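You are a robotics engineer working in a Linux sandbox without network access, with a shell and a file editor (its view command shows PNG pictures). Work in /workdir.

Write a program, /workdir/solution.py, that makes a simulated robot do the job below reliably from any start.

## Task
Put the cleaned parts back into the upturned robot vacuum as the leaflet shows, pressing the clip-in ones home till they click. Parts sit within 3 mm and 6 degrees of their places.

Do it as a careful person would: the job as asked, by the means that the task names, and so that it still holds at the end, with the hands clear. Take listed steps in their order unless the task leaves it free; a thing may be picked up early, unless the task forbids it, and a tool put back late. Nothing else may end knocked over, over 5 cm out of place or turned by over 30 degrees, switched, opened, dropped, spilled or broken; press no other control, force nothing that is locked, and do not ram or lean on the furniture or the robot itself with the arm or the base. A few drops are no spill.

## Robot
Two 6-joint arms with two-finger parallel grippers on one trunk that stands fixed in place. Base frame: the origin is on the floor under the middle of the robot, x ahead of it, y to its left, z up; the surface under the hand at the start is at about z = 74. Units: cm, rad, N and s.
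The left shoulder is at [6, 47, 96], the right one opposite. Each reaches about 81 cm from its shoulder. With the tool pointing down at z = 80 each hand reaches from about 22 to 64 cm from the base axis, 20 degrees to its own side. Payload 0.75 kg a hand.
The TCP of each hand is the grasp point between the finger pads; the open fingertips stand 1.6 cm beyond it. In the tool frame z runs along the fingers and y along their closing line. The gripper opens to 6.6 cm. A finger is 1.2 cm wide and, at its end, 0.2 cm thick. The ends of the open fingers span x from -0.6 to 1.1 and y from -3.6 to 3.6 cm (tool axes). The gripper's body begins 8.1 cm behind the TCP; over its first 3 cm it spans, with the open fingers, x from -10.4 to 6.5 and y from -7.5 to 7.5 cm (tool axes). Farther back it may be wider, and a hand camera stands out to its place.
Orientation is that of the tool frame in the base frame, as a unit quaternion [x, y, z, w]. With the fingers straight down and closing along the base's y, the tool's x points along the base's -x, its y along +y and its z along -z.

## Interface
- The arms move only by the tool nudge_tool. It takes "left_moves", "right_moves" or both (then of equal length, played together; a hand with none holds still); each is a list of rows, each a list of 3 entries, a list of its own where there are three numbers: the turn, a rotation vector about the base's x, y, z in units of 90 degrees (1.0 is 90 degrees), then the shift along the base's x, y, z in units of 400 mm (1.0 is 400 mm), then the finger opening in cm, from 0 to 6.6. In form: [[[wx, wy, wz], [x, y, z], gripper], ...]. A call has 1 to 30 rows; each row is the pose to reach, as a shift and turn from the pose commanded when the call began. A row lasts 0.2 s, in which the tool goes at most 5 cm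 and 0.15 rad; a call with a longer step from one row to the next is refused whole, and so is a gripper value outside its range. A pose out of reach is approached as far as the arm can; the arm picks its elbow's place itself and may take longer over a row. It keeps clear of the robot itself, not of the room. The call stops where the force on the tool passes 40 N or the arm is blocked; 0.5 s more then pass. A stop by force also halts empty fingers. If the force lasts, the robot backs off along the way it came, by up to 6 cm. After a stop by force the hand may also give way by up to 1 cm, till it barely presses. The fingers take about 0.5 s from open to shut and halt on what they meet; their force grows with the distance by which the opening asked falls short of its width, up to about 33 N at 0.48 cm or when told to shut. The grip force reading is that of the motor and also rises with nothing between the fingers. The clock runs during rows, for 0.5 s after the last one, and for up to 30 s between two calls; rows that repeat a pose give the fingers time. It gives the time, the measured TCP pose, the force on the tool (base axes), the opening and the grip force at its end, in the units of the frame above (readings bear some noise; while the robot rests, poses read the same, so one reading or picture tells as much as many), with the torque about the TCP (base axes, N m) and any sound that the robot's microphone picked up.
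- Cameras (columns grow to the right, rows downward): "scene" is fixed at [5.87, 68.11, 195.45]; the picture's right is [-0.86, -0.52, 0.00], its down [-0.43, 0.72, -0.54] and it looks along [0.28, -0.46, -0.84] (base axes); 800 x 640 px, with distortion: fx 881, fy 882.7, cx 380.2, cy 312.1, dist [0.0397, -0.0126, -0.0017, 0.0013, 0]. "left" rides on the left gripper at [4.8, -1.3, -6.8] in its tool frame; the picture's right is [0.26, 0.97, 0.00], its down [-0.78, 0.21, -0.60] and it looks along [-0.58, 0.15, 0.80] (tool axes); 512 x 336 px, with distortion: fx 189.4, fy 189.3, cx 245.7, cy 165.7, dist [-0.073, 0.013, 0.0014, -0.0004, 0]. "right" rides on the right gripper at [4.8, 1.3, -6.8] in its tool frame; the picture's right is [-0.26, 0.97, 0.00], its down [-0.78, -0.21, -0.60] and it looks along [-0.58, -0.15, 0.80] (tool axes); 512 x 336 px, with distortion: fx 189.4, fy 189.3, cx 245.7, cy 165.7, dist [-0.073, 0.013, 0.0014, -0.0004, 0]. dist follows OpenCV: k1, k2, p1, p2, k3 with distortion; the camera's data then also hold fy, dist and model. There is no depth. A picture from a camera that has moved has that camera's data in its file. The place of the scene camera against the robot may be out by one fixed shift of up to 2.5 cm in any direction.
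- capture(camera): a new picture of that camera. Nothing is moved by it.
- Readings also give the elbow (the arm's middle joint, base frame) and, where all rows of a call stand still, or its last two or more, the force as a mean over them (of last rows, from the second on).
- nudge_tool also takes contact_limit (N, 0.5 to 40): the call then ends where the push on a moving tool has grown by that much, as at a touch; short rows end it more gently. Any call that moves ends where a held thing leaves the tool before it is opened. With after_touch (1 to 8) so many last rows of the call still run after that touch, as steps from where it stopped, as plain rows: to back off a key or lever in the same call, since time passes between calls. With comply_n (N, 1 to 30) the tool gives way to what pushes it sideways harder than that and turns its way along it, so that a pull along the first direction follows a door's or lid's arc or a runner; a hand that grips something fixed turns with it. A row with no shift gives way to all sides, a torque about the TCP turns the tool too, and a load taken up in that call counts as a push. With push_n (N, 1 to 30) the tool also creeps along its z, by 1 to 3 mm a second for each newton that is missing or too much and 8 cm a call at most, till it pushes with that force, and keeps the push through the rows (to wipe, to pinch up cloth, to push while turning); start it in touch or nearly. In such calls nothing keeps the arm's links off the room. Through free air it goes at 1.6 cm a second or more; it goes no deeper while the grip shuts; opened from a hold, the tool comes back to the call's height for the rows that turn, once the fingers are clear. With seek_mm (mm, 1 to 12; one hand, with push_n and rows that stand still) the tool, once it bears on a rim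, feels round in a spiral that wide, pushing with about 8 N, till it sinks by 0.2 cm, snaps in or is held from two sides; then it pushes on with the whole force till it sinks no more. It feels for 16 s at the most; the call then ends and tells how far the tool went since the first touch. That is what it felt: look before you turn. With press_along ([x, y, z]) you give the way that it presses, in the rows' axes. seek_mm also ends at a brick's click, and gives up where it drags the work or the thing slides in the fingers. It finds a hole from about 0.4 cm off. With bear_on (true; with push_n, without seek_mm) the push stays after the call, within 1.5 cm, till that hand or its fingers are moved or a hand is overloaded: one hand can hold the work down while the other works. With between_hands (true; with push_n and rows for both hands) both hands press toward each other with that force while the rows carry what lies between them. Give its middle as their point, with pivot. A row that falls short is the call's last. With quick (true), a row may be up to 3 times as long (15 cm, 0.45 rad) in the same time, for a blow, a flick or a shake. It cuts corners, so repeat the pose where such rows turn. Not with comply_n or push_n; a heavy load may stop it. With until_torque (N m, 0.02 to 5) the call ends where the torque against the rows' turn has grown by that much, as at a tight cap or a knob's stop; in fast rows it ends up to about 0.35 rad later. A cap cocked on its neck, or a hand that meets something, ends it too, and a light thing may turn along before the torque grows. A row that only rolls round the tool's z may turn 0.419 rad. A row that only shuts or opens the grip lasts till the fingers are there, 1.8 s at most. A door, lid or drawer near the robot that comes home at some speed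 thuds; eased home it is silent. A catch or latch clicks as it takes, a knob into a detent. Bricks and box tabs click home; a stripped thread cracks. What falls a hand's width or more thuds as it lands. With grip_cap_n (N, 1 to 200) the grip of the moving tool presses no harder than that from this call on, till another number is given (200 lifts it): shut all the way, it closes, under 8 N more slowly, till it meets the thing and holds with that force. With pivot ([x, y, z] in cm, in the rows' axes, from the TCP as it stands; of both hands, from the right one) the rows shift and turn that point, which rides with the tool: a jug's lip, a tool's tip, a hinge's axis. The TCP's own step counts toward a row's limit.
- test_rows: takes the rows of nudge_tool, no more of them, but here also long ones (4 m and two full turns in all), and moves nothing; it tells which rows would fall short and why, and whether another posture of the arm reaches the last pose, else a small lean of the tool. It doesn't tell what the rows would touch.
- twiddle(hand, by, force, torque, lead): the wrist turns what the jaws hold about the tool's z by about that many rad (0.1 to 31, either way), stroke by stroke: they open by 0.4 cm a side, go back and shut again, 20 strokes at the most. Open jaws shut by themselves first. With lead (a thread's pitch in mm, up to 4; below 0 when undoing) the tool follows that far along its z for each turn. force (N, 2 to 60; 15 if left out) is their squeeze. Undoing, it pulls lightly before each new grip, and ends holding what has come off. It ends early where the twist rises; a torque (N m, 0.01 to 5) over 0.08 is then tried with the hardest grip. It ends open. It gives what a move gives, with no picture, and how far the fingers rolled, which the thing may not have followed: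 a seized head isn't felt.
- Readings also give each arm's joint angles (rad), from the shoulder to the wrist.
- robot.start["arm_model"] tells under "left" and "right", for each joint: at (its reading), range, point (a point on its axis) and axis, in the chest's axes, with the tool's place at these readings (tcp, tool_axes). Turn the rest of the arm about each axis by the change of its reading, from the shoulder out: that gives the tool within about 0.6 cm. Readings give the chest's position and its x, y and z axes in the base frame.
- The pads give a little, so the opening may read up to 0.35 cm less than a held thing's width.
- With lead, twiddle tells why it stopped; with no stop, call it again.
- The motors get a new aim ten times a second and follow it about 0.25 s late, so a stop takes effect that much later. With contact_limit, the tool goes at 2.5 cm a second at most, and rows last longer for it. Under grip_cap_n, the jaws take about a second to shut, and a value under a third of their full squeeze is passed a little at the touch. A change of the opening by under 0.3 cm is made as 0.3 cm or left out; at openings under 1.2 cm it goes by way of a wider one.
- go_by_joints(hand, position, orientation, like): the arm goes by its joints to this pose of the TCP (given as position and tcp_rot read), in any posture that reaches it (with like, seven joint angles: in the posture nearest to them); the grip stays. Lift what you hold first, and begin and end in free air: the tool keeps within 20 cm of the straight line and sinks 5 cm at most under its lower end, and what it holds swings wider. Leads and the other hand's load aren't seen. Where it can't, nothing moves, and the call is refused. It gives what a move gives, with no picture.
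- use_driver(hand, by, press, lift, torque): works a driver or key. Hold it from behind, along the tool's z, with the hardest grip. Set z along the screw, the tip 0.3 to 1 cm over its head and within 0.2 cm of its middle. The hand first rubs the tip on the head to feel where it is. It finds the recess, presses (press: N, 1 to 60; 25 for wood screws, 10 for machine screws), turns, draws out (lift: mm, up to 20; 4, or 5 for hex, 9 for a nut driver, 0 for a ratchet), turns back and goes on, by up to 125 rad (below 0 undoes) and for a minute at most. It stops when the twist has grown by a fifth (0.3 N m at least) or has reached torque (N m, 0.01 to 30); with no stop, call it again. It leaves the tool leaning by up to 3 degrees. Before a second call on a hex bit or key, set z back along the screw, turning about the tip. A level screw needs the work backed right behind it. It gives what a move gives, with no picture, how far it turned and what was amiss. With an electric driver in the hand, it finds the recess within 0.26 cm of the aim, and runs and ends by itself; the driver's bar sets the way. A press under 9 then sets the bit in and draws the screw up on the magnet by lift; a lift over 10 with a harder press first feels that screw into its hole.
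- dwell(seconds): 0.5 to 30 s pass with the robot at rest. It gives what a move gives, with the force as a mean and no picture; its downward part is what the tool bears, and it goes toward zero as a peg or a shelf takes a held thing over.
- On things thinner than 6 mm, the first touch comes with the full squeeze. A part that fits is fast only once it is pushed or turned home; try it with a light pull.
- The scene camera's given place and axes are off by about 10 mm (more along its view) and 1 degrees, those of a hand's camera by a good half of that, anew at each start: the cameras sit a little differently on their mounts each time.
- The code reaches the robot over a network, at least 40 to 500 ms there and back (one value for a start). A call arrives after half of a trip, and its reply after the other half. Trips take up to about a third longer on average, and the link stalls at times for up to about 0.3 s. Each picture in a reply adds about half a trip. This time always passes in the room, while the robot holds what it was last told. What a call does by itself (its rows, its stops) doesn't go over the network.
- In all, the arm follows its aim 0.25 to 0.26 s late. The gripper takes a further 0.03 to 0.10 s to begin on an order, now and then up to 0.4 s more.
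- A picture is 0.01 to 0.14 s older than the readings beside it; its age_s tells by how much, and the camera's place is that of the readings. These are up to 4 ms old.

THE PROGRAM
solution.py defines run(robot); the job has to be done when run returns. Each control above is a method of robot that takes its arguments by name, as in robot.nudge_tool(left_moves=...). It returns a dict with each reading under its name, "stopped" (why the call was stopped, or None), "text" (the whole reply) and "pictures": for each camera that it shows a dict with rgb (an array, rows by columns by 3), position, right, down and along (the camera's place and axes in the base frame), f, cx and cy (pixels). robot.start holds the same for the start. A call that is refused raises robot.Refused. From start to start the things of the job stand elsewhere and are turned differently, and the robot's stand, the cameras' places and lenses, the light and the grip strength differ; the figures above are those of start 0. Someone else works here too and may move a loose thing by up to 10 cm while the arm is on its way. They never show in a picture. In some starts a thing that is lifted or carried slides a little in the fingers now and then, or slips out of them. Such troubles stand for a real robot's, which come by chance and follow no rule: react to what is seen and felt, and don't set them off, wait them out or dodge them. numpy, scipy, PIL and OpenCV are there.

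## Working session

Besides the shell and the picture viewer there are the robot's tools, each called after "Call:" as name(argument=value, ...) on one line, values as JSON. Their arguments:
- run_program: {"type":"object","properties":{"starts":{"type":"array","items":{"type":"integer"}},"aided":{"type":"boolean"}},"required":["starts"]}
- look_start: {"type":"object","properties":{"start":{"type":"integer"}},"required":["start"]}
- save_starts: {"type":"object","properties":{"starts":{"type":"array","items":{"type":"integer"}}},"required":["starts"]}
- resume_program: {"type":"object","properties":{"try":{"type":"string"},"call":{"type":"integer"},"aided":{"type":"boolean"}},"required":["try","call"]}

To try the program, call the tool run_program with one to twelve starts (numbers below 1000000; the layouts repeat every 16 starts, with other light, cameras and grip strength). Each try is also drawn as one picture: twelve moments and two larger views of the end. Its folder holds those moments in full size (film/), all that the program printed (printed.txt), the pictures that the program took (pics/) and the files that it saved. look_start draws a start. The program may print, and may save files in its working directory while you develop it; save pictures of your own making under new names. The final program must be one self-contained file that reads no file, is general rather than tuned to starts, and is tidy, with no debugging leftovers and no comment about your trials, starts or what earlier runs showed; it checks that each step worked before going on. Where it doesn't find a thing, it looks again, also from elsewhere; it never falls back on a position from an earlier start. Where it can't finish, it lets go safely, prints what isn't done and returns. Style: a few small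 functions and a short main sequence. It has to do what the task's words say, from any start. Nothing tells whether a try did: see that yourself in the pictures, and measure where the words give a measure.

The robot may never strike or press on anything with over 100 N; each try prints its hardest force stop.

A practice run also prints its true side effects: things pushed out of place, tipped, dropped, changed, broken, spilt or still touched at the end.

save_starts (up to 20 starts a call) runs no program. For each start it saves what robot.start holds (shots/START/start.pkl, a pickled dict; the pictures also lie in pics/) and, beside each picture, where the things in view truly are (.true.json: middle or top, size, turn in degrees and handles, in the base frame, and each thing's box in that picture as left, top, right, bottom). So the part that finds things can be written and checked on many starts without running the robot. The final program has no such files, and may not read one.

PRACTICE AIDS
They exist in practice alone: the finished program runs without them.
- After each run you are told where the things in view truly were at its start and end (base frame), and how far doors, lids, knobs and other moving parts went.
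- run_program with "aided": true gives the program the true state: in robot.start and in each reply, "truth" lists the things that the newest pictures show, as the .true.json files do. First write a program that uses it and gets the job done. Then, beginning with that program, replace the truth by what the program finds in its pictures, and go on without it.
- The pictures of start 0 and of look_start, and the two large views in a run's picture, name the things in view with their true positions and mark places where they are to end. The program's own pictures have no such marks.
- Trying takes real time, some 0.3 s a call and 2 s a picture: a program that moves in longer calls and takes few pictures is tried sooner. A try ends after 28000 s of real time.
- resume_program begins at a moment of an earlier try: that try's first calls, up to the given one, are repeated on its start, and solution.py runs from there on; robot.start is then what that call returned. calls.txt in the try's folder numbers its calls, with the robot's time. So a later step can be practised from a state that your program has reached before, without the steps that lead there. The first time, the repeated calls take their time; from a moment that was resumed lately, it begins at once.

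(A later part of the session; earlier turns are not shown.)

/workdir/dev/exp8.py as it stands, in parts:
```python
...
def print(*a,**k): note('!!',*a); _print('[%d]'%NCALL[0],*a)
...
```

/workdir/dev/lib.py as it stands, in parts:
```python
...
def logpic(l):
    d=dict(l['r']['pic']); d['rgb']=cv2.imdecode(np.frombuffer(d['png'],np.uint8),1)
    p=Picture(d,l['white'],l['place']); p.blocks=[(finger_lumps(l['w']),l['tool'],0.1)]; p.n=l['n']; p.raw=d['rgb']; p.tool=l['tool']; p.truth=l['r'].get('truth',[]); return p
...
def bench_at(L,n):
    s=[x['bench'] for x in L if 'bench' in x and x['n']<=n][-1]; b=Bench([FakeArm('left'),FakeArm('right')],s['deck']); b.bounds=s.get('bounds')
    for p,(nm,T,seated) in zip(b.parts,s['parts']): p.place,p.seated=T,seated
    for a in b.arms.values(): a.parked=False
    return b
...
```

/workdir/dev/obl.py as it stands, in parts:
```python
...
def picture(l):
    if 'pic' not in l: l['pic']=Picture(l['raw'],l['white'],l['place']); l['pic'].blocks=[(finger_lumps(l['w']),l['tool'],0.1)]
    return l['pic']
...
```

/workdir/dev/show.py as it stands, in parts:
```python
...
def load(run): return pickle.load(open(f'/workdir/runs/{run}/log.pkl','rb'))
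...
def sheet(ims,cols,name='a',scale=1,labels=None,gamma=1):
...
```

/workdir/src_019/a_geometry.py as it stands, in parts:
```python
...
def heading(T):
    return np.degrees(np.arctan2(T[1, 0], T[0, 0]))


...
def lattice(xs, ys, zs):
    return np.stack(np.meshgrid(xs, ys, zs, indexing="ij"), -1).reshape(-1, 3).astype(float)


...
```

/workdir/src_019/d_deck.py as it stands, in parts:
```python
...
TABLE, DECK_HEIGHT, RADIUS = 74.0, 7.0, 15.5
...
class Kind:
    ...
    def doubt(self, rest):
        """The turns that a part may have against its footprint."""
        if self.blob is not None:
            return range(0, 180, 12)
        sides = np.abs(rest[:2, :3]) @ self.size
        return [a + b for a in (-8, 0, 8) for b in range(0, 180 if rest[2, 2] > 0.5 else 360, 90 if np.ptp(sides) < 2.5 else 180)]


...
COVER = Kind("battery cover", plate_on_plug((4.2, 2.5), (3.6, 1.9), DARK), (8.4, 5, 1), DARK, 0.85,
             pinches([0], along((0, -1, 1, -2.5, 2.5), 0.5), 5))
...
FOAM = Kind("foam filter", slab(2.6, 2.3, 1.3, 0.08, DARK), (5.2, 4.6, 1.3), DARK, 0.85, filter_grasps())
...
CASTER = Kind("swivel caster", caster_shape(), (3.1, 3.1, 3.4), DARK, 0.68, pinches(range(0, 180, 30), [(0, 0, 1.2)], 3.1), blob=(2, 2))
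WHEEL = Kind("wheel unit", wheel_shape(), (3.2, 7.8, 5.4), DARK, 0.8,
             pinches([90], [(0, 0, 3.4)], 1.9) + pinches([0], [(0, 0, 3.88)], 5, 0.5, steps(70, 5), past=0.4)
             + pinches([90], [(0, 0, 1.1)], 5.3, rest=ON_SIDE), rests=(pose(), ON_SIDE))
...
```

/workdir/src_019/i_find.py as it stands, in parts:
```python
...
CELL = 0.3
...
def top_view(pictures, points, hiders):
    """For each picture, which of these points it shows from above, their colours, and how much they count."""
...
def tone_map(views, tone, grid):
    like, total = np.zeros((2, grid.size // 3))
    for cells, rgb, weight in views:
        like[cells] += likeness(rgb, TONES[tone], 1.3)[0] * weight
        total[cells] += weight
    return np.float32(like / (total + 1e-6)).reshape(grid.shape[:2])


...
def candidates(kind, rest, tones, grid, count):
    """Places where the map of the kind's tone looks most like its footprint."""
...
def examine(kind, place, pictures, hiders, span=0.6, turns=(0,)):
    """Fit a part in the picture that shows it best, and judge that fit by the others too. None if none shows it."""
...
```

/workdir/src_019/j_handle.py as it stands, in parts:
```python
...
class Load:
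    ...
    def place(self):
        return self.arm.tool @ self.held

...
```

```bash
cd /workdir; head -50 runs/020_start100/trace.txt; echo ------; head -40 runs/020_start102/trace.txt
```

```text
[93] survey n42 deck [51.81 -6.55 81.02] -90.9
[96] choose_route n0 battery pack left w3.8 tilt 35/35 turn 0 from [44. 37.] to [45. -6.]
[106] approach n7 [-0.07 -0.01 0.01] rot [-0.4 -0.2 -0.4]
[110] lower n4 above 0.04 off [-0.03 0.06] rot [-0.3 -0. 0.1] F [-3.5 2.5 2.8]
[113] check n0 q1.16 w3.73 held [-0.06 0.04 0.01] [0.3 0.2 0.3]
[117] check n0 q1.05 w3.73 held [-0.06 0.04 0.01] [0.3 0.2 0.3]
[117] find_deck_again n0 q0.71 a138 d [0. 0. 0.] | rel [-0.15 0.13 3.99] [-3.1 1.5 -0.7]
[133] approach n16 [-0.03 0. 0.12] rot [0.3 0.4 0.2]
[138] lower n5 above 0.05 off [-0.01 -0.07] rot [-0.2 0.1 0.2] F [ 1.1 -1.4 0.8]
[139] check n0 q1.06 w3.73 held [-0.06 0.04 0.01] [0.3 0.2 0.3]
[139] find_deck_again n0 q0.68 a114 d [0.03 0.02 0.01] | rel [0.05 -0.03 2.06] [-0.2 -0.2 0.3]
[151] approach n5 [-0.09 -0.1 0.03] rot [-0.3 0. -0.6]
[156] lower n5 above 0.82 off [ 0.13 -0.01] rot [-0.4 0.1 -0.6] F [1.1 0.7 0.4]
[157] press n15 HOME clicked False
[161] choose_route n0 battery cover left w5.0 tilt 30/30 turn 0 from [63. 29.] to [45. -6.]
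[170] approach n6 [-0.07 0.06 -0.03] rot [-0.4 -0.5 -0. ]
[177] lower n7 above -0.03 off [-0.02 -0. ] rot [-0. -0.1 -0. ] F [-5.8 2.9 1.8]
[179] !! a part is no longer in the fingers
[182] choose_route n0 battery cover left w5.0 tilt -25/-25 turn 0 from [57. 26.] to [45. -6.]
[190] approach n6 [-0.03 0.04 0.12] rot [ 0.4 0.3 -0.2]
[194] lower n4 above -0.18 off [-0.07 0.05] rot [ 0.5 0.4 -0.2] F [-4.4 1.9 2. ]
[197] check n0 q0.90 w4.90 held [-0.1 0.03 -0.08] [0.2 -0.7 0.2]
[200] check n0 q0.71 w4.90 held [-0.1 0.03 -0.08] [0.2 -0.7 0.2]
[200] find_deck_again n0 q0.76 a243 d [-0.02 0.04 -0.03] | rel [-0.11 0.13 2.83] [-3.3 0.2 -0.1]
[213] approach n13 [0.02 0. 0.12] rot [0.1 0.1 0.3]
[216] lower n3 above 0.01 off [ 0. -0.02] rot [0.1 0.2 0.2] F [-0.6 0.8 3.9]
[217] check n0 q1.01 w4.90 held [-0.1 0.03 -0.08] [0.2 -0.7 0.2]
[217] find_deck_again n0 q0.74 a185 d [0.01 0.01 0.03] | rel [-0.0 -0.0 0.32] [-0.2 0.1 0.1]
[231] approach n7 [ 0.01 -0.01 0.11] rot [ 0.1 0.4 -1. ]
[235] lower n4 above 0.86 off [ 0.02 -0.01] rot [ 0.3 0.1 -0.9] F [-2. -1.9 7.7]
[236] lean n1 -3.5 tip [45.1 -6.71 81.51] F [-1. -0.1 11.6]
[237] lean n1 -3.5 tip [45.1 -6.72 81.5 ] F [ 1.3 0.8 12.9]
[238] lean n1 -3.5 tip [45.1 -6.73 81.5 ] F [-1.9 -0.4 16.6]
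[239] HEARD snap F [-2.1 -2.3 19.7]
[239] lean n1 -3.5 tip [45.09 -6.77 81.42] F [-2.1 -2.3 19.7]
[240] lean n1 14.0 tip [45.07 -6.75 81.44] F [-2.3 -2.2 7. ]
[241] press n21 HOME clicked True
[244] choose_route n0 green roller right w2.6 tilt -10/-10 turn 0 from [ 44. -51.] to [54. -7.]
[252] approach n6 [-0.02 -0.03 0.04] rot [-0.2 0.2 0.1]
[259] lower n7 above 0.01 off [ 0.09 -0.07] rot [-0. 0.6 -0.1] F [-4.2 0.2 1.9]
[262] check n0 q1.03 w2.55 held [0.11 0.02 -0.01] [0.1 -0.9 -0.6]
[265] check n0 q0.90 w2.55 held [0.11 0.02 -0.01] [0.1 -0.9 -0.6]
[265] find_deck_again n0 q0.79 a256 d [-0.03 -0.07 -0.07] | rel [0.14 0.18 3.69] [-1.0 0.6 0.3]
[297] approach n32 [ 0.08 -0.08 0.14] rot [-0.4 0.9 -0.2]
[302] lower n5 above -0.14 off [0. 0.03] rot [-0.1 0.4 -0.4] F [9.3 4.8 1.2]
[303] check n0 q0.85 w2.55 held [0.11 0.02 -0.01] [0.1 -0.9 -0.6]
[303] find_deck_again n0 q0.78 a208 d [0. 0. 0.01] | rel [-0.03 -0.01 1.29] [-0.5 -0.2 -0.5]
[314] approach n6 [-0.04 -0. -0.09] rot [-0.1 0.3 -0.5]
[318] lower n4 above 0.75 off [-0.04 -0.04] rot [ 0.3 -0.1 -0.3] F [-5.8 -4.1 3.5]
[319] press n13 HOME clicked False
------
[93] survey n41 deck [39.24 3.25 80.97] -83.6
[97] choose_route n0 battery pack left w3.8 tilt 20/20 turn 0 from [24. 41.] to [32. 2.]
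[106] approach n6 [-0.02 0.04 0.14] rot [-0.1 0.1 -0.4]
[109] STOP None [('left hand out of reach, approached as far as the arm can', "row 1 (row 1: the arm would meet the robot's body; short by 0.8 cm and 0.0 rad)")]
[110] STOP None [('left hand out of reach, approached as far as the arm can', "row 1 (row 1: the arm would meet the robot's body; short by 0.4 cm and 0.0 rad)")]
[111] STOP None [('left hand out of reach, approached as far as the arm can', "row 1 (row 1: the arm would meet the robot's body; short by 0.3 cm and 0.0 rad)")]
[112] STOP None [('left hand out of reach, approached as far as the arm can', "row 1 (row 1: the arm would meet the robot's body; short by 0.4 cm and 0.0 rad)")]
[113] STOP None [('left hand out of reach, approached as far as the arm can', "row 1 (row 1: the arm would meet the robot's body; short by 0.3 cm and 0.0 rad)")]
[114] lower n8 above 0.86 off [-0.21 0.16] rot [ 0.1 0.3 -0.4] F [ 2. -0.9 -5. ]
[114] !! the fingers met something above the battery pack
[117] choose_route n0 battery pack left w3.8 tilt -10/-10 turn 0 from [24. 41.] to [32. 2.]
[122] STOP None [('left hand out of reach, approached as far as the arm can', "row 1 (row 1: the arm would meet the robot's body; short by 0.4 cm and 0.0 rad)")]
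[123] STOP None [('left hand out of reach, approached as far as the arm can', "row 5 (row 5: the arm would meet the robot's body; short by 0.9 cm and 0.0 rad)")]
[125] STOP None [('left hand out of reach, approached as far as the arm can', "row 1 (row 1: the arm would meet the robot's body; short by 0.5 cm and 0.0 rad)")]
[126] STOP None [('left hand out of reach, approached as far as the arm can', "row 5 (row 5: the arm would meet the robot's body; short by 0.8 cm and 0.0 rad)")]
[127] STOP None [('left hand out of reach, approached as far as the arm can', "row 1 (row 1: the arm would meet the robot's body; short by 0.9 cm and 0.0 rad)")]
[128] STOP None [('left hand out of reach, approached as far as the arm can', "row 4 (row 4: the arm would meet the robot's body; short by 0.4 cm and 0.0 rad)")]
[131] STOP None [('left hand out of reach, approached as far as the arm can', "row 1 (row 1: the arm would meet the robot's body; short by 0.4 cm and 0.0 rad)")]
[132] STOP None [('left hand out of reach, approached as far as the arm can', "row 5 (row 5: the arm would meet the robot's body; short by 0.8 cm and 0.0 rad)")]
[133] STOP None [('left hand out of reach, approached as far as the arm can', "row 1 (row 1: the arm would meet the robot's body; short by 0.8 cm and 0.0 rad)")]
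[134] STOP None [('left hand out of reach, approached as far as the arm can', "row 4 (row 4: the arm would meet the robot's body; short by 0.4 cm and 0.0 rad)")]
[141] approach n21 [ 0.06 -0.01 0.08] rot [ 0.5 0.9 -0.3]
[150] lower n9 above 0.05 off [ 0.23 -0.11] rot [ 0.6 0.9 -0.5] F [-1.5 0.3 2.3]
[153] check n0 q1.02 w3.74 held [-0.1 0.04 0.07] [0.3 0.3 -0.5]
[156] check n0 q1.01 w3.74 held [-0.1 0.04 0.07] [0.3 0.3 -0.5]
[156] find_deck_again n0 q0.78 a264 d [0. 0. 0.] | rel [-0.45 -0.23 4.1] [-1.3 1.7 -0.2]
[162] approach n6 [-0.01 -0. 0.04] rot [0.3 0.2 0.2]
[166] lower n4 above 0.02 off [-0.02 0. ] rot [0.2 0.1 0.4] F [ 1.3 -0.2 0.7]
[167] check n0 q1.01 w3.74 held [-0.1 0.04 0.07] [0.3 0.3 -0.5]
[167] find_deck_again n0 q0.75 a212 d [ 0.02 0.01 -0.02] | rel [-0.03 -0.02 2.04] [-0.1 0.2 0.3]
[177] approach n6 [-0.03 0.07 0.07] rot [-0.3 -0.1 -0.2]
[181] lower n4 above 0.91 off [ 0.03 -0.02] rot [-0.4 -0.2 -0.2] F [-1.3 3.4 4.5]
[182] press n12 HOME clicked False
[185] choose_route n0 battery cover left w5.0 tilt -1/0 turn 0 from [50. 49.] to [32. 2.]
[193] approach n6 [-0.11 -0. 0. ] rot [-0.3 0.3 -0.1]
[197] lower n4 above -0.08 off [-0.11 -0.03] rot [-0.3 0.8 -0.1] F [ 3.1 -0.5 -0.9]
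[200] check n0 q1.15 w4.87 held [-0.11 0.03 -0.12] [0.3 -0.7 -0.1]
[203] check n0 q1.10 w4.87 held [-0.11 0.03 -0.12] [0.3 -0.7 -0.1]
[203] find_deck_again n0 q0.80 a286 d [ 0.01 -0. 0.01] | rel [-0.4 0.05 2.88] [-1.2 0.1 -0.2]
[215] approach n12 [ 0. -0.04 0.05] rot [0.8 0.4 0.4]
```

```bash
cd /workdir/dev; sed -n 30,80p lib.py; cat show.py | head -40; grep -h "missing" ../runs/0{18,20}_*/trace.txt | awk -F'missing' '{print $2}' | sort | uniq -c; grep -n "missing" ../runs/020_start109/trace.txt
```

```text
    p=Picture(d,l['white'],l['place']); p.blocks=[(finger_lumps(l['w']),l['tool'],0.1)]; p.n=l['n']; p.raw=d['rgb']; p.tool=l['tool']; p.truth=l['r'].get('truth',[]); return p
def logpics(run,a=0,b=10**9): return [logpic(l) for l in load(run) if l['call']=='capture' and 'place' in l and a<=l['n']<=b]
class FakeArm:
    def __init__(s,side): s.side=side
_B=Bench
def Bench(arms,deck):
    b=_B(arms); b.deck=b.home=deck; return b
def bench_at(L,n):
    s=[x['bench'] for x in L if 'bench' in x and x['n']<=n][-1]; b=Bench([FakeArm('left'),FakeArm('right')],s['deck']); b.bounds=s.get('bounds')
    for p,(nm,T,seated) in zip(b.parts,s['parts']): p.place,p.seated=T,seated
    for a in b.arms.values(): a.parked=False
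    return b
KINDS={k.name:k for k in globals().copy().values() if isinstance(k,Kind)}
def overlay(run,ns,cols=2,s=1.5,name='a',L=None,draw=True):
    L=L or load(run); ims=[]; lab=[]
    for l in L:
        if l['n'] in ns and l['call']=='capture' and 'place' in l:
            p=logpic(l); img=drawfit(p,Shape().ring(pose(),.01,0,0,MARK,ANY),pose((0,0,-999)),s=s); fits=l.get('fits',[]) if draw else []
            for nm,T in fits:
                oth=[(KINDS[n].shape,U,0.1) for n,U in fits if n!='deck'] if nm=='deck' else []
                img=drawfit(p,DECK if nm=='deck' else KINDS[nm].shape,T,img,s=s,others=oth)
            ims.append(img); lab.append(l['n'])
    sheet(ims,cols,name,labels=lab)
def moves(run,a,b,L=None):
    L=L or load(run); prev=None
    for l in L:
        if not a-1<=l['n']<=b or l['call']!='nudge_tool' or 'tool' not in l: continue
        s=l['side']; r=l['r']; tip=apply(l['tool'],TIP*Z); mv=np.array(l['args'][s+'_moves'][-1][1])*40; c=np.delete(r[s+'_joint angles'],2)
        if prev is not None: print(l['n'],len(l['args'][s+'_moves']),'cmd',mv.round(2),'mv',(tip-prev[0]).round(2),'tip',tip.round(2),'dq',np.degrees(c-prev[1]).round(1),'F',r[s+'_ft_force'])
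        prev=tip,c
import cv2,numpy as np,pickle
def load(run): return pickle.load(open(f'/workdir/runs/{run}/log.pkl','rb'))
def shots(L): return [l for l in L if l['kind']=='shot']
def pic(l): return list(l['r']['pictures'].values())[0]
def sheet(ims,cols,name='a',scale=1,labels=None,gamma=1):
    out=[]
    for k,i in enumerate(ims):
        i=np.ascontiguousarray(i[:,:,::-1]) if i.ndim==3 else cv2.cvtColor(i,cv2.COLOR_GRAY2BGR)
        if gamma!=1: i=(255*(i/255.)**gamma).astype(np.uint8)
        if scale!=1: i=cv2.resize(i,None,fx=scale,fy=scale,interpolation=cv2.INTER_CUBIC if scale>1 else cv2.INTER_AREA)
        cv2.putText(i,str(labels[k] if labels is not None else k),(4,16),0,0.55,(0,255,255),1,cv2.LINE_AA); out.append(i)
    h=max(i.shape[0] for i in out); w=max(i.shape[1] for i in out)
    out=[cv2.copyMakeBorder(i,0,h-i.shape[0],0,w-i.shape[1],0) for i in out]
    while len(out)%cols: out.append(out[0]*0)
    cv2.imwrite(f'/workdir/pics/{name}.png',np.vstack([np.hstack(out[i:i+cols]) for i in range(0,len(out),cols)]))
      3  ['swivel caster', 'wheel unit', 'wheel unit']
      4  ['wheel unit']
1:[95] take_stock n0 missing ['swivel caster', 'wheel unit', 'wheel unit']
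3:[99] take_stock n0 missing ['swivel caster', 'wheel unit', 'wheel unit']
15:[156] take_stock n0 missing ['swivel caster', 'wheel unit', 'wheel unit']
23:[195] take_stock n0 missing ['wheel unit']
```

View /workdir/runs/020_start109/film.png

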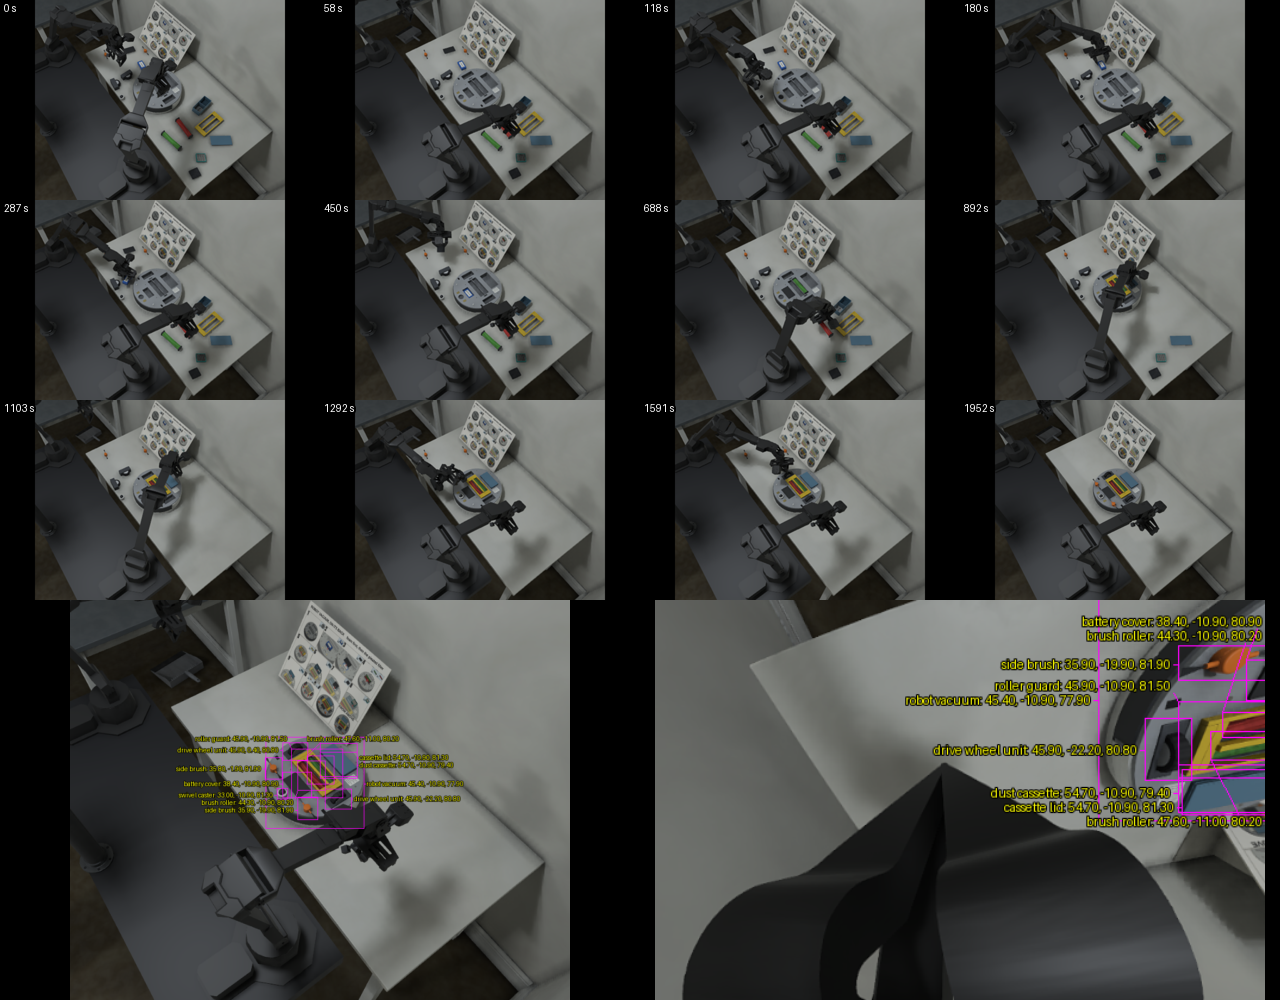

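```bash
cd /workdir/dev; cat > /tmp/sv.py <<'E'
from lib import *
run='020_start109'
L=load(run)
P=[logpic(l) for l in L if l['call']=='capture' and 'place' in l and l['n']<=95]
print([(p.n,p.place[:3,3].round(0).tolist()) for p in P])
S=[p for p in P if p.n>53]
sheet([p.raw for p in S[:12]],3,'a',scale=0.9,labels=[p.n for p in S[:12]])
E
PYTHONPATH=.:$PYTHONPATH python3 /tmp/sv.py
```

```text
[(2, [24.0, 2.0, 111.0]), (4, [24.0, 2.0, 111.0]), (6, [24.0, 2.0, 111.0]), (10, [26.0, -27.0, 117.0]), (12, [26.0, -27.0, 117.0]), (14, [26.0, -27.0, 117.0]), (18, [32.0, 6.0, 109.0]), (20, [35.0, 3.0, 99.0]), (22, [28.0, -4.0, 96.0]), (24, [45.0, -1.0, 103.0]), (27, [35.0, -1.0, 101.0]), (29, [44.0, 10.0, 95.0]), (31, [39.0, -3.0, 102.0]), (34, [34.0, 8.0, 95.0]), (38, [38.0, -14.0, 102.0]), (40, [41.0, -28.0, 96.0]), (42, [40.0, -11.0, 103.0]), (44, [42.0, -15.0, 103.0]), (47, [28.0, -11.0, 97.0]), (49, [47.0, -15.0, 102.0]), (52, [29.0, -21.0, 96.0]), (55, [21.0, 41.0, 102.0]), (57, [39.0, 40.0, 102.0]), (59, [56.0, 40.0, 102.0]), (61, [51.0, 28.0, 100.0]), (63, [38.0, 28.0, 103.0]), (65, [23.0, 30.0, 103.0]), (67, [24.0, 17.0, 102.0]), (69, [39.0, 14.0, 102.0]), (71, [52.0, 16.0, 100.0]), (73, [21.0, 2.0, 102.0]), (77, [24.0, -56.0, 102.0]), (79, [40.0, -58.0, 102.0]), (81, [57.0, -59.0, 102.0]), (83, [56.0, -45.0, 102.0]), (85, [38.0, -45.0, 103.0]), (87, [22.0, -45.0, 103.0]), (89, [22.0, -36.0, 102.0]), (91, [38.0, -33.0, 102.0]), (93, [55.0, -33.0, 102.0]), (95, [20.0, -23.0, 103.0])]
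```

View /workdir/pics/a.png

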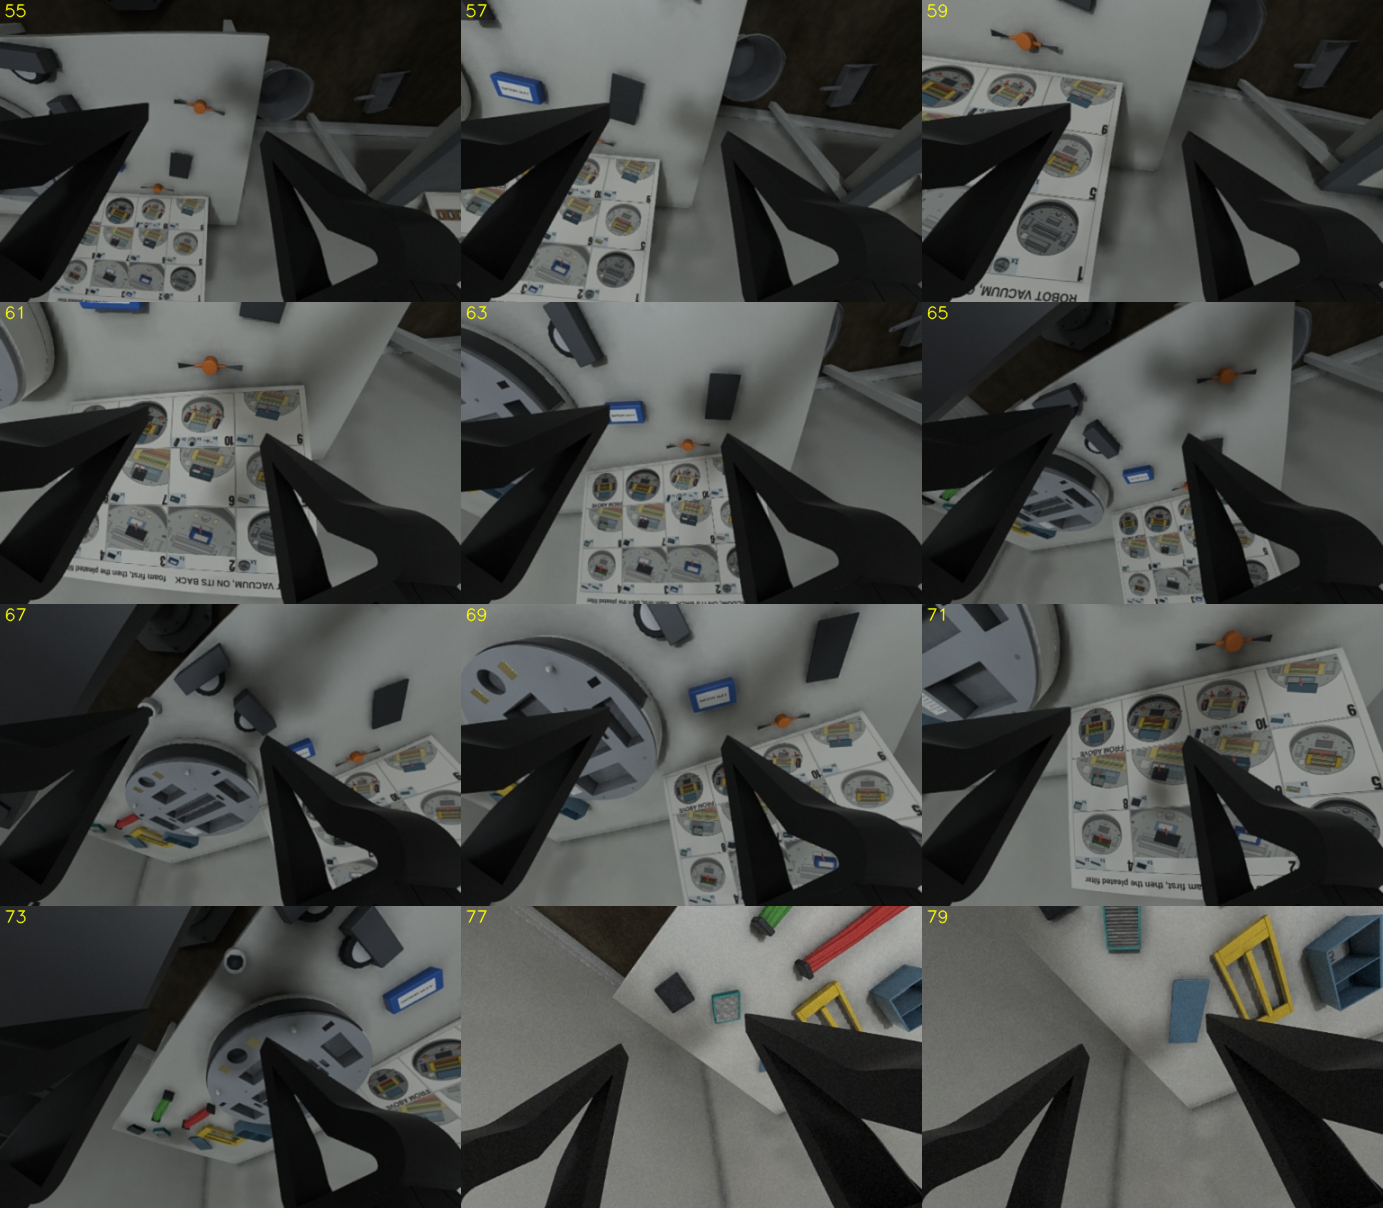

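```bash
cd /workdir/dev; cat > /tmp/sv.py <<'E'
from lib import *
run='020_start109'
L=load(run)
P=[logpic(l) for l in L if l['call']=='capture' and 'place' in l and 53<l['n']<=95]
b=bench_at(L,99)
pictures=P; ground=TABLE
eyes, views = np.array([picture.place[:2, 3] for picture in pictures]), {}
xs, ys = (np.arange(low - 24, high + 30, CELL) for low, high in zip(eyes.min(0), eyes.max(0)))
grid = lattice(xs, ys, [ground]).reshape(len(xs), len(ys), 3)
ims=[]
for kind, rest in [(kind, rest) for kind in (WHEEL,CASTER,COVER,FOAM) for rest in kind.rests]:
    height = round(np.abs(rest[2, :3]) @ kind.size - 0.3)
    if height not in views: views[height] = list(top_view(pictures, grid.reshape(-1, 3) + height * Z, b.casing))
    tm=tone_map(views[height], kind.tone, grid); ims.append((255*tm[::-1,::-1].clip(0,1)).astype(np.uint8))
    print(kind.name,height)
    for place in candidates(kind, rest, tm, grid, 16):
        fit = examine(kind, place, pictures, b.casing, 1.2, kind.doubt(rest))
        print('   ',place[:2,3].round(1),None if fit is None else (round(fit.quality,2),fit.place[:2,3].round(1),round(heading(fit.place))))
sheet(ims,3,'a')
E
PYTHONPATH=.:$PYTHONPATH python3 /tmp/sv.py; sed -n 1,110p ../src/b_vision.py
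```

```text
wheel unit 5
    [81.6 38.7] (np.float64(0.26), array([80.4, 38.2]), 85)
    [ 20.4 -26.4] (np.float64(0.22), array([ 20.7, -25.3]), 33)
    [20.4 21.9] (np.float64(0.21), array([22.1, 21.3]), 167)
    [29.7 50.7] (np.float64(0.23), array([30.5, 51.3]), 156)
    [30.  65.7] (np.float64(0.13), array([31., 67.]), 96)
    [18.  17.4] (np.float64(0.12), array([19.4, 17.9]), 150)
    [42.3 50.4] (np.float64(0.18), array([41.9, 51. ]), 148)
    [7.8 4.8] (np.float64(0.08), array([9.3, 4.6]), 108)
    [27.  11.7] (np.float64(0.74), array([27.3, 10.2]), 171)
    [  3.  -17.7] (np.float64(0.01), array([  3.6, -17.5]), 160)
    [ 31.2 -63.3] (np.float64(0.32), array([ 30.3, -64.1]), 87)
    [ 80.1 -55.8] (np.float64(0.11), array([ 79.7, -56.6]), 97)
    [66. 12.] (np.float64(0.2), array([67.6, 13.5]), 19)
    [43.2 64.2] (np.float64(0.13), array([45.9, 65.4]), 96)
    [15.6 12.9] (np.float64(0.07), array([17.9, 14.9]), 159)
    [57.  62.7] (np.float64(0.11), array([57.8, 64.9]), 149)
wheel unit 3
    [31.5 64.5] (np.float64(0.27), array([33. , 70.5]), -149)
    [50.8 28.6] (np.float64(0.24), array([52.5, 33. ]), 67)
    [44.1 63. ] (np.float64(0.2), array([45.6, 68.6]), 172)
    [55.8 63.3] (np.float64(0.14), array([53.3, 66.5]), -53)
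    [22.9 19.4] (np.float64(0.25), array([17.8, 21.7]), 154)
    [82.5 36.3] (np.float64(0.25), array([82.3, 36.4]), -111)
    [33.6 50.2] (np.float64(0.29), array([33.5, 52. ]), 64)
    [  4.6 -20.6] (np.float64(0.01), array([ -0.6, -21.3]), 18)
    [54.2 49.6] (np.float64(0.14), array([56.2, 49.8]), 159)
    [ 30.9 -66. ] (np.float64(0.3), array([ 32.2, -66.3]), -98)
    [7.1 3.4] (np.float64(0.09), array([4., 4.]), -172)
    [45.8 50.1] (np.float64(0.26), array([44.5, 47.6]), 111)
    [25.8 10.8] (np.float64(1.01), array([25.7, 10.5]), 125)
    [ 18.5 -27.2] (np.float64(0.2), array([ 18.7, -25.3]), 11)
    [36.7  9.7] (np.float64(1.02), array([37.7, 13.7]), 19)
    [66.3 47.1] (np.float64(0.13), array([64.6, 47.6]), -8)
swivel caster 3
    [69.3 68.7] (np.float64(0.19), array([68.2, 70.6]), -24)
    [67.2 -6.6] (np.float64(0.32), array([68.8, -4.5]), 60)
    [66.6  1.5] (np.float64(0.49), array([68.3,  1.2]), 84)
    [ 20.7 -29.4] (np.float64(0.35), array([ 20.2, -28.6]), 97)
    [ 62.1 -15.6] (np.float64(0.32), array([ 62.2, -15.5]), -22)
    [ 61.5 -17.7] (np.float64(0.32), array([ 61.4, -17.8]), 164)
    [ 18.3 -59.4] (np.float64(0.13), array([ 20.1, -57.9]), -157)
    [53.1 68.7] (np.float64(0.32), array([54.8, 68.8]), -72)
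    [58.8 67.5] (np.float64(0.23), array([59.2, 67.1]), 168)
    [ 33.  -49.8] (np.float64(0.32), array([ 33.6, -49. ]), 95)
    [61.5 -4.5] (np.float64(0.36), array([61.8, -5.5]), 14)
    [28.5 68.4] (np.float64(0.31), array([30.4, 68.4]), 48)
    [68.1 66. ] (np.float64(0.23), array([65.9, 66.8]), -24)
    [ 18.9 -23.4] (np.float64(0.35), array([ 18.3, -24.6]), 26)
    [21.  24.6] (np.float64(0.18), array([20.8, 23.8]), -81)
    [ 60.6 -19.8] (np.float64(0.33), array([ 61.3, -18.3]), -24)
battery cover 1
    [52.2 31.2] (np.float64(1.08), array([52.2, 31.2]), 166)
    [20.4 20.4] (np.float64(0.31), array([18.3, 21.3]), 70)
    [32.1 69.3] (np.float64(0.32), array([33. , 70.1]), 13)
    [28.5 10.2] (np.float64(0.59), array([28. ,  9.8]), 82)
    [ 30.9 -63.9] (np.float64(0.64), array([ 32.7, -64.8]), 168)
    [31.5 51.9] (np.float64(0.46), array([31.9, 51.7]), 91)
    [86.4 39. ] (np.float64(0.25), array([89. , 38.2]), -5)
    [44.4 67.8] (np.float64(0.26), array([45.7, 68.5]), 11)
    [  0.3 -21.6] (np.float64(0.01), array([  1.2, -20.8]), 81)
    [38.4 11.7] (np.float64(0.69), array([38. , 11.3]), 4)
    [5.1 8.7] (np.float64(0.1), array([ 7. , 10.2]), 47)
    [ 21.  -25.8] (np.float64(0.25), array([ 20.4, -25.9]), 119)
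    [43.2 51.6] (np.float64(0.25), array([42.8, 51.6]), 90)
    [57.  67.8] (np.float64(0.11), array([57.1, 69.5]), 0)
    [57.6 51.6] (np.float64(0.18), array([58.3, 51.7]), 90)
    [17.7 15.9] (np.float64(0.12), array([18.5, 17.8]), 55)
foam filter 1
    [ 31.5 -64.5] (np.float64(1.0), array([ 31.3, -64.4]), 167)
    [53.7 30.9] (np.float64(0.59), array([53.5, 30.8]), 166)
    [50.1 31.8] (np.float64(0.62), array([50.8, 31.5]), 166)
    [19.2 18.6] (np.float64(0.2), array([20.6, 20. ]), 70)
    [28.5 12.3] (np.float64(0.49), array([28.5, 11.7]), -9)
    [ -0.3 -23.1] (np.float64(0.01), array([ -1.8, -21.4]), -122)
    [ 21.  -26.7] (np.float64(0.23), array([ 19.7, -27.9]), 125)
    [33.  54.3] (np.float64(0.29), array([31.2, 52.3]), 115)
    [45.9 68.1] (np.float64(0.3), array([44.4, 68.2]), -169)
    [21.  21.9] (np.float64(0.33), array([19.1, 23. ]), 152)
    [84.9 39. ] (np.float64(0.27), array([83.7, 38.8]), 88)
    [30.6 50.1] (np.float64(0.51), array([32.1, 50. ]), -178)
    [30.9 68.4] (np.float64(0.41), array([31.9, 69.6]), 11)
    [58.2 68.1] (np.float64(0.32), array([56.6, 68.1]), -169)
    [3.6 7.8] (np.float64(0.09), array([4.1, 8.9]), 101)
    [81.3 38.7] (np.float64(0.27), array([83.7, 38.8]), 87)


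# ---------------------------------------------------------------- edge models

SOLID, ROUND, MARK = range(3)   # a corner of a body, a mere outline, a line drawn on a face
BLACK, DARK, HOLLOW, PALE, WHITE, ANY, BLUE, STEEL, SLATE, TEAL, GREEN, YELLOW, ORANGE, RED = range(14)
# Least and most brightness against the table, hue, saturation, and whether it is brighter than what lies around it.
TONES = np.array([
    (0, 0.25, 185, 0, -1), (0, 0.45, 185, 0, -1), (0, 0.6, 185, 0, -1), (0.3, 1.5, 185, 0, 0), (0.35, 1.6, 185, 0, 1),
    (0, 9, 0, -1, 0), (0.1, 0.9, 192, 0.28, 0), (0.1, 0.95, 175, 0.16, 0), (0.1, 1.1, 175, 0.1, 0),
    (0.1, 0.9, 148, 0.19, 0), (0.1, 0.9, 79, 0.26, 0), (0.15, 1.1, 18, 0.3, 0), (0.15, 1, 352.5, 0.35, 0), (0.1, 0.9, 331.5, 0.44, 0)])


class Shape:
    """Points along a body's edges, and the convex lumps (sets of planes) that it is made of."""

    def __init__(self, step=0.25):
        self.step, self.rows, self.lumps = step, np.zeros((0, 16)), []

    def add(self, points, along, n1, n2, radius, kind, tone, gap):
        """A row holds a point, the edge's direction, its two faces' normals, its rounding, kind, tone and spacing."""
        columns = [np.broadcast_to(c, points.shape) for c in (points, along, n1, n2)]
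        self.rows = np.vstack([self.rows, np.hstack(columns + [np.tile([radius, kind, tone, gap], (len(points), 1))])])
        return self

    def count(self, length, least):
        return max(least, round(length / self.step))

    def line(self, a, b, n1, n2, radius, kind, tone):
        a, b = np.array(a, float), np.array(b, float)
        length = np.linalg.norm(b - a)
        trim = min(0.12, length / 4)
        n = self.count(length - 2 * trim, 1)
        s = trim + (length - 2 * trim) * (np.arange(n)[:, None] + 0.5) / n
        return self.add(a + unit(b - a) * s, unit(b - a), n1, n2, radius, kind, tone, length / n)

    def ring(self, frame, size, z, radius, kind, tone, face=1):
        n = self.count(2 * np.pi * size, 12)
        a = 2 * np.pi * np.arange(n)[:, None] / n
        u, v, w = frame[:3, :3].T
        out = np.cos(a) * u + np.sin(a) * v
        return self.add(frame[:3, 3] + out * (size - radius) + w * (z - face * radius), np.cross(w, out),
                        face * w, out, radius, kind, tone, 2 * np.pi * size / n)

    def patch(self, x, y, z, tone, frame=pose()):
        for k, (u, v) in enumerate(((x, y), (y, x))):
            for side in (0, 1):
                a = np.full((2, 3), float(z))
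                a[:, k], a[:, 1 - k] = u, v[side]
                self.line(*apply(frame, a), frame[:3, 2], frame[:3, 1 - k] * (2 * side - 1), 0, MARK, tone)
        return self

    def box(self, x, y, z, radius, tone, kind=SOLID):
        core = np.array([x, y, z], float) + [radius, -radius]
        for k, si, sj in np.ndindex(3, 2, 2):
            i, j, a = (k + 1) % 3, (k + 2) % 3, np.zeros((2, 3))
            a[:, k], a[:, i], a[:, j] = core[k], core[i, si], core[j, sj]
            self.line(*a, np.eye(3)[i] * (2 * si - 1), np.eye(3)[j] * (2 * sj - 1), radius, kind, tone)
        return self.block(x, y, z, 0.03 + 0.3 * radius)

    def drum(self, frame, size, z, radius, tone, rims=(0, 1)):
        u, v, w = frame[:3, :3].T
        for end in rims:
            self.ring(frame, size, z[end], radius, SOLID, tone, 2 * end - 1)
        for n1, n2 in ((u, v), (v, -u), (-u, -v), (-v, u)):
            self.line(frame[:3, 3] + w * (z[0] + radius), frame[:3, 3] + w * (z[1] - radius), n1, n2, size, ROUND, tone)
        a = np.arange(12)[:, None] * np.pi / 6
        normals = np.r_[np.cos(a) * u + np.sin(a) * v, [-w, w]]
        far = np.r_[[0.965 * size] * 12, -z[0], z[1]] - 0.03 - 0.3 * radius
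        self.lumps.append(np.c_[normals, far + normals @ frame[:3, 3]])
        return self

    def block(self, x, y, z, shrink=0.0):
        ends = np.array([x, y, z], float)
        self.lumps.append(np.c_[np.r_[-np.eye(3), np.eye(3)], np.r_[-ends[:, 0], ends[:, 1]] - shrink])
        return self

    def hull(self, points, shrink=0.0):
        planes = np.unique(ConvexHull(points).equations.round(5), axis=0)
        self.lumps.append(np.c_[planes[:, :3], -planes[:, 3] - shrink])
        return self

    def facets(self, points, tone):
        hull = ConvexHull(points)
        normals = hull.equations[:, :3]
        for (i, k), j in np.ndenumerate(hull.neighbors):
            if j > i and normals[i] @ normals[j] < 0.999:
                self.line(*points[np.delete(hull.simplices[i], k)], normals[i], normals[j], 0, ROUND, tone)
        return self.hull(points, 0.03)

    def hides(self, eye, points, margin=0.0):
        hidden, rays = np.zeros(len(points), bool), points - eye
        for planes in self.lumps:
            room = (planes[:, 3] + margin - planes[:, :3] @ eye)[:, None]
            rate = planes[:, :3] @ rays.T
            t = room / np.where(np.abs(rate) < 1e-9, 1e-9, rate)
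            hidden |= np.where(rate < 0, t, 0).max(0) < np.where(rate >= 0, t, 1).min(0)
        return hidden

    def room(self, points):
        """About how far the points lie outside the body."""
        return np.min([(points @ planes[:, :3].T - planes[:, 3]).max(-1) for planes in self.lumps], axis=0)

    def extent(self):
        return np.linalg.norm(self.rows[:, :3], axis=1).max() + 1 if len(self.rows) else np.inf

    def outline(self, T, others=()):
        """Rows seen by a camera that has the body at T; for every row its point, outward way and whether it is outline."""
        p, along, n1, n2 = self.rows[:, :12].reshape(-1, 4, 3).transpose(1, 0, 2)
        radius, kind = self.rows[:, 12], self.rows[:, 13]
```

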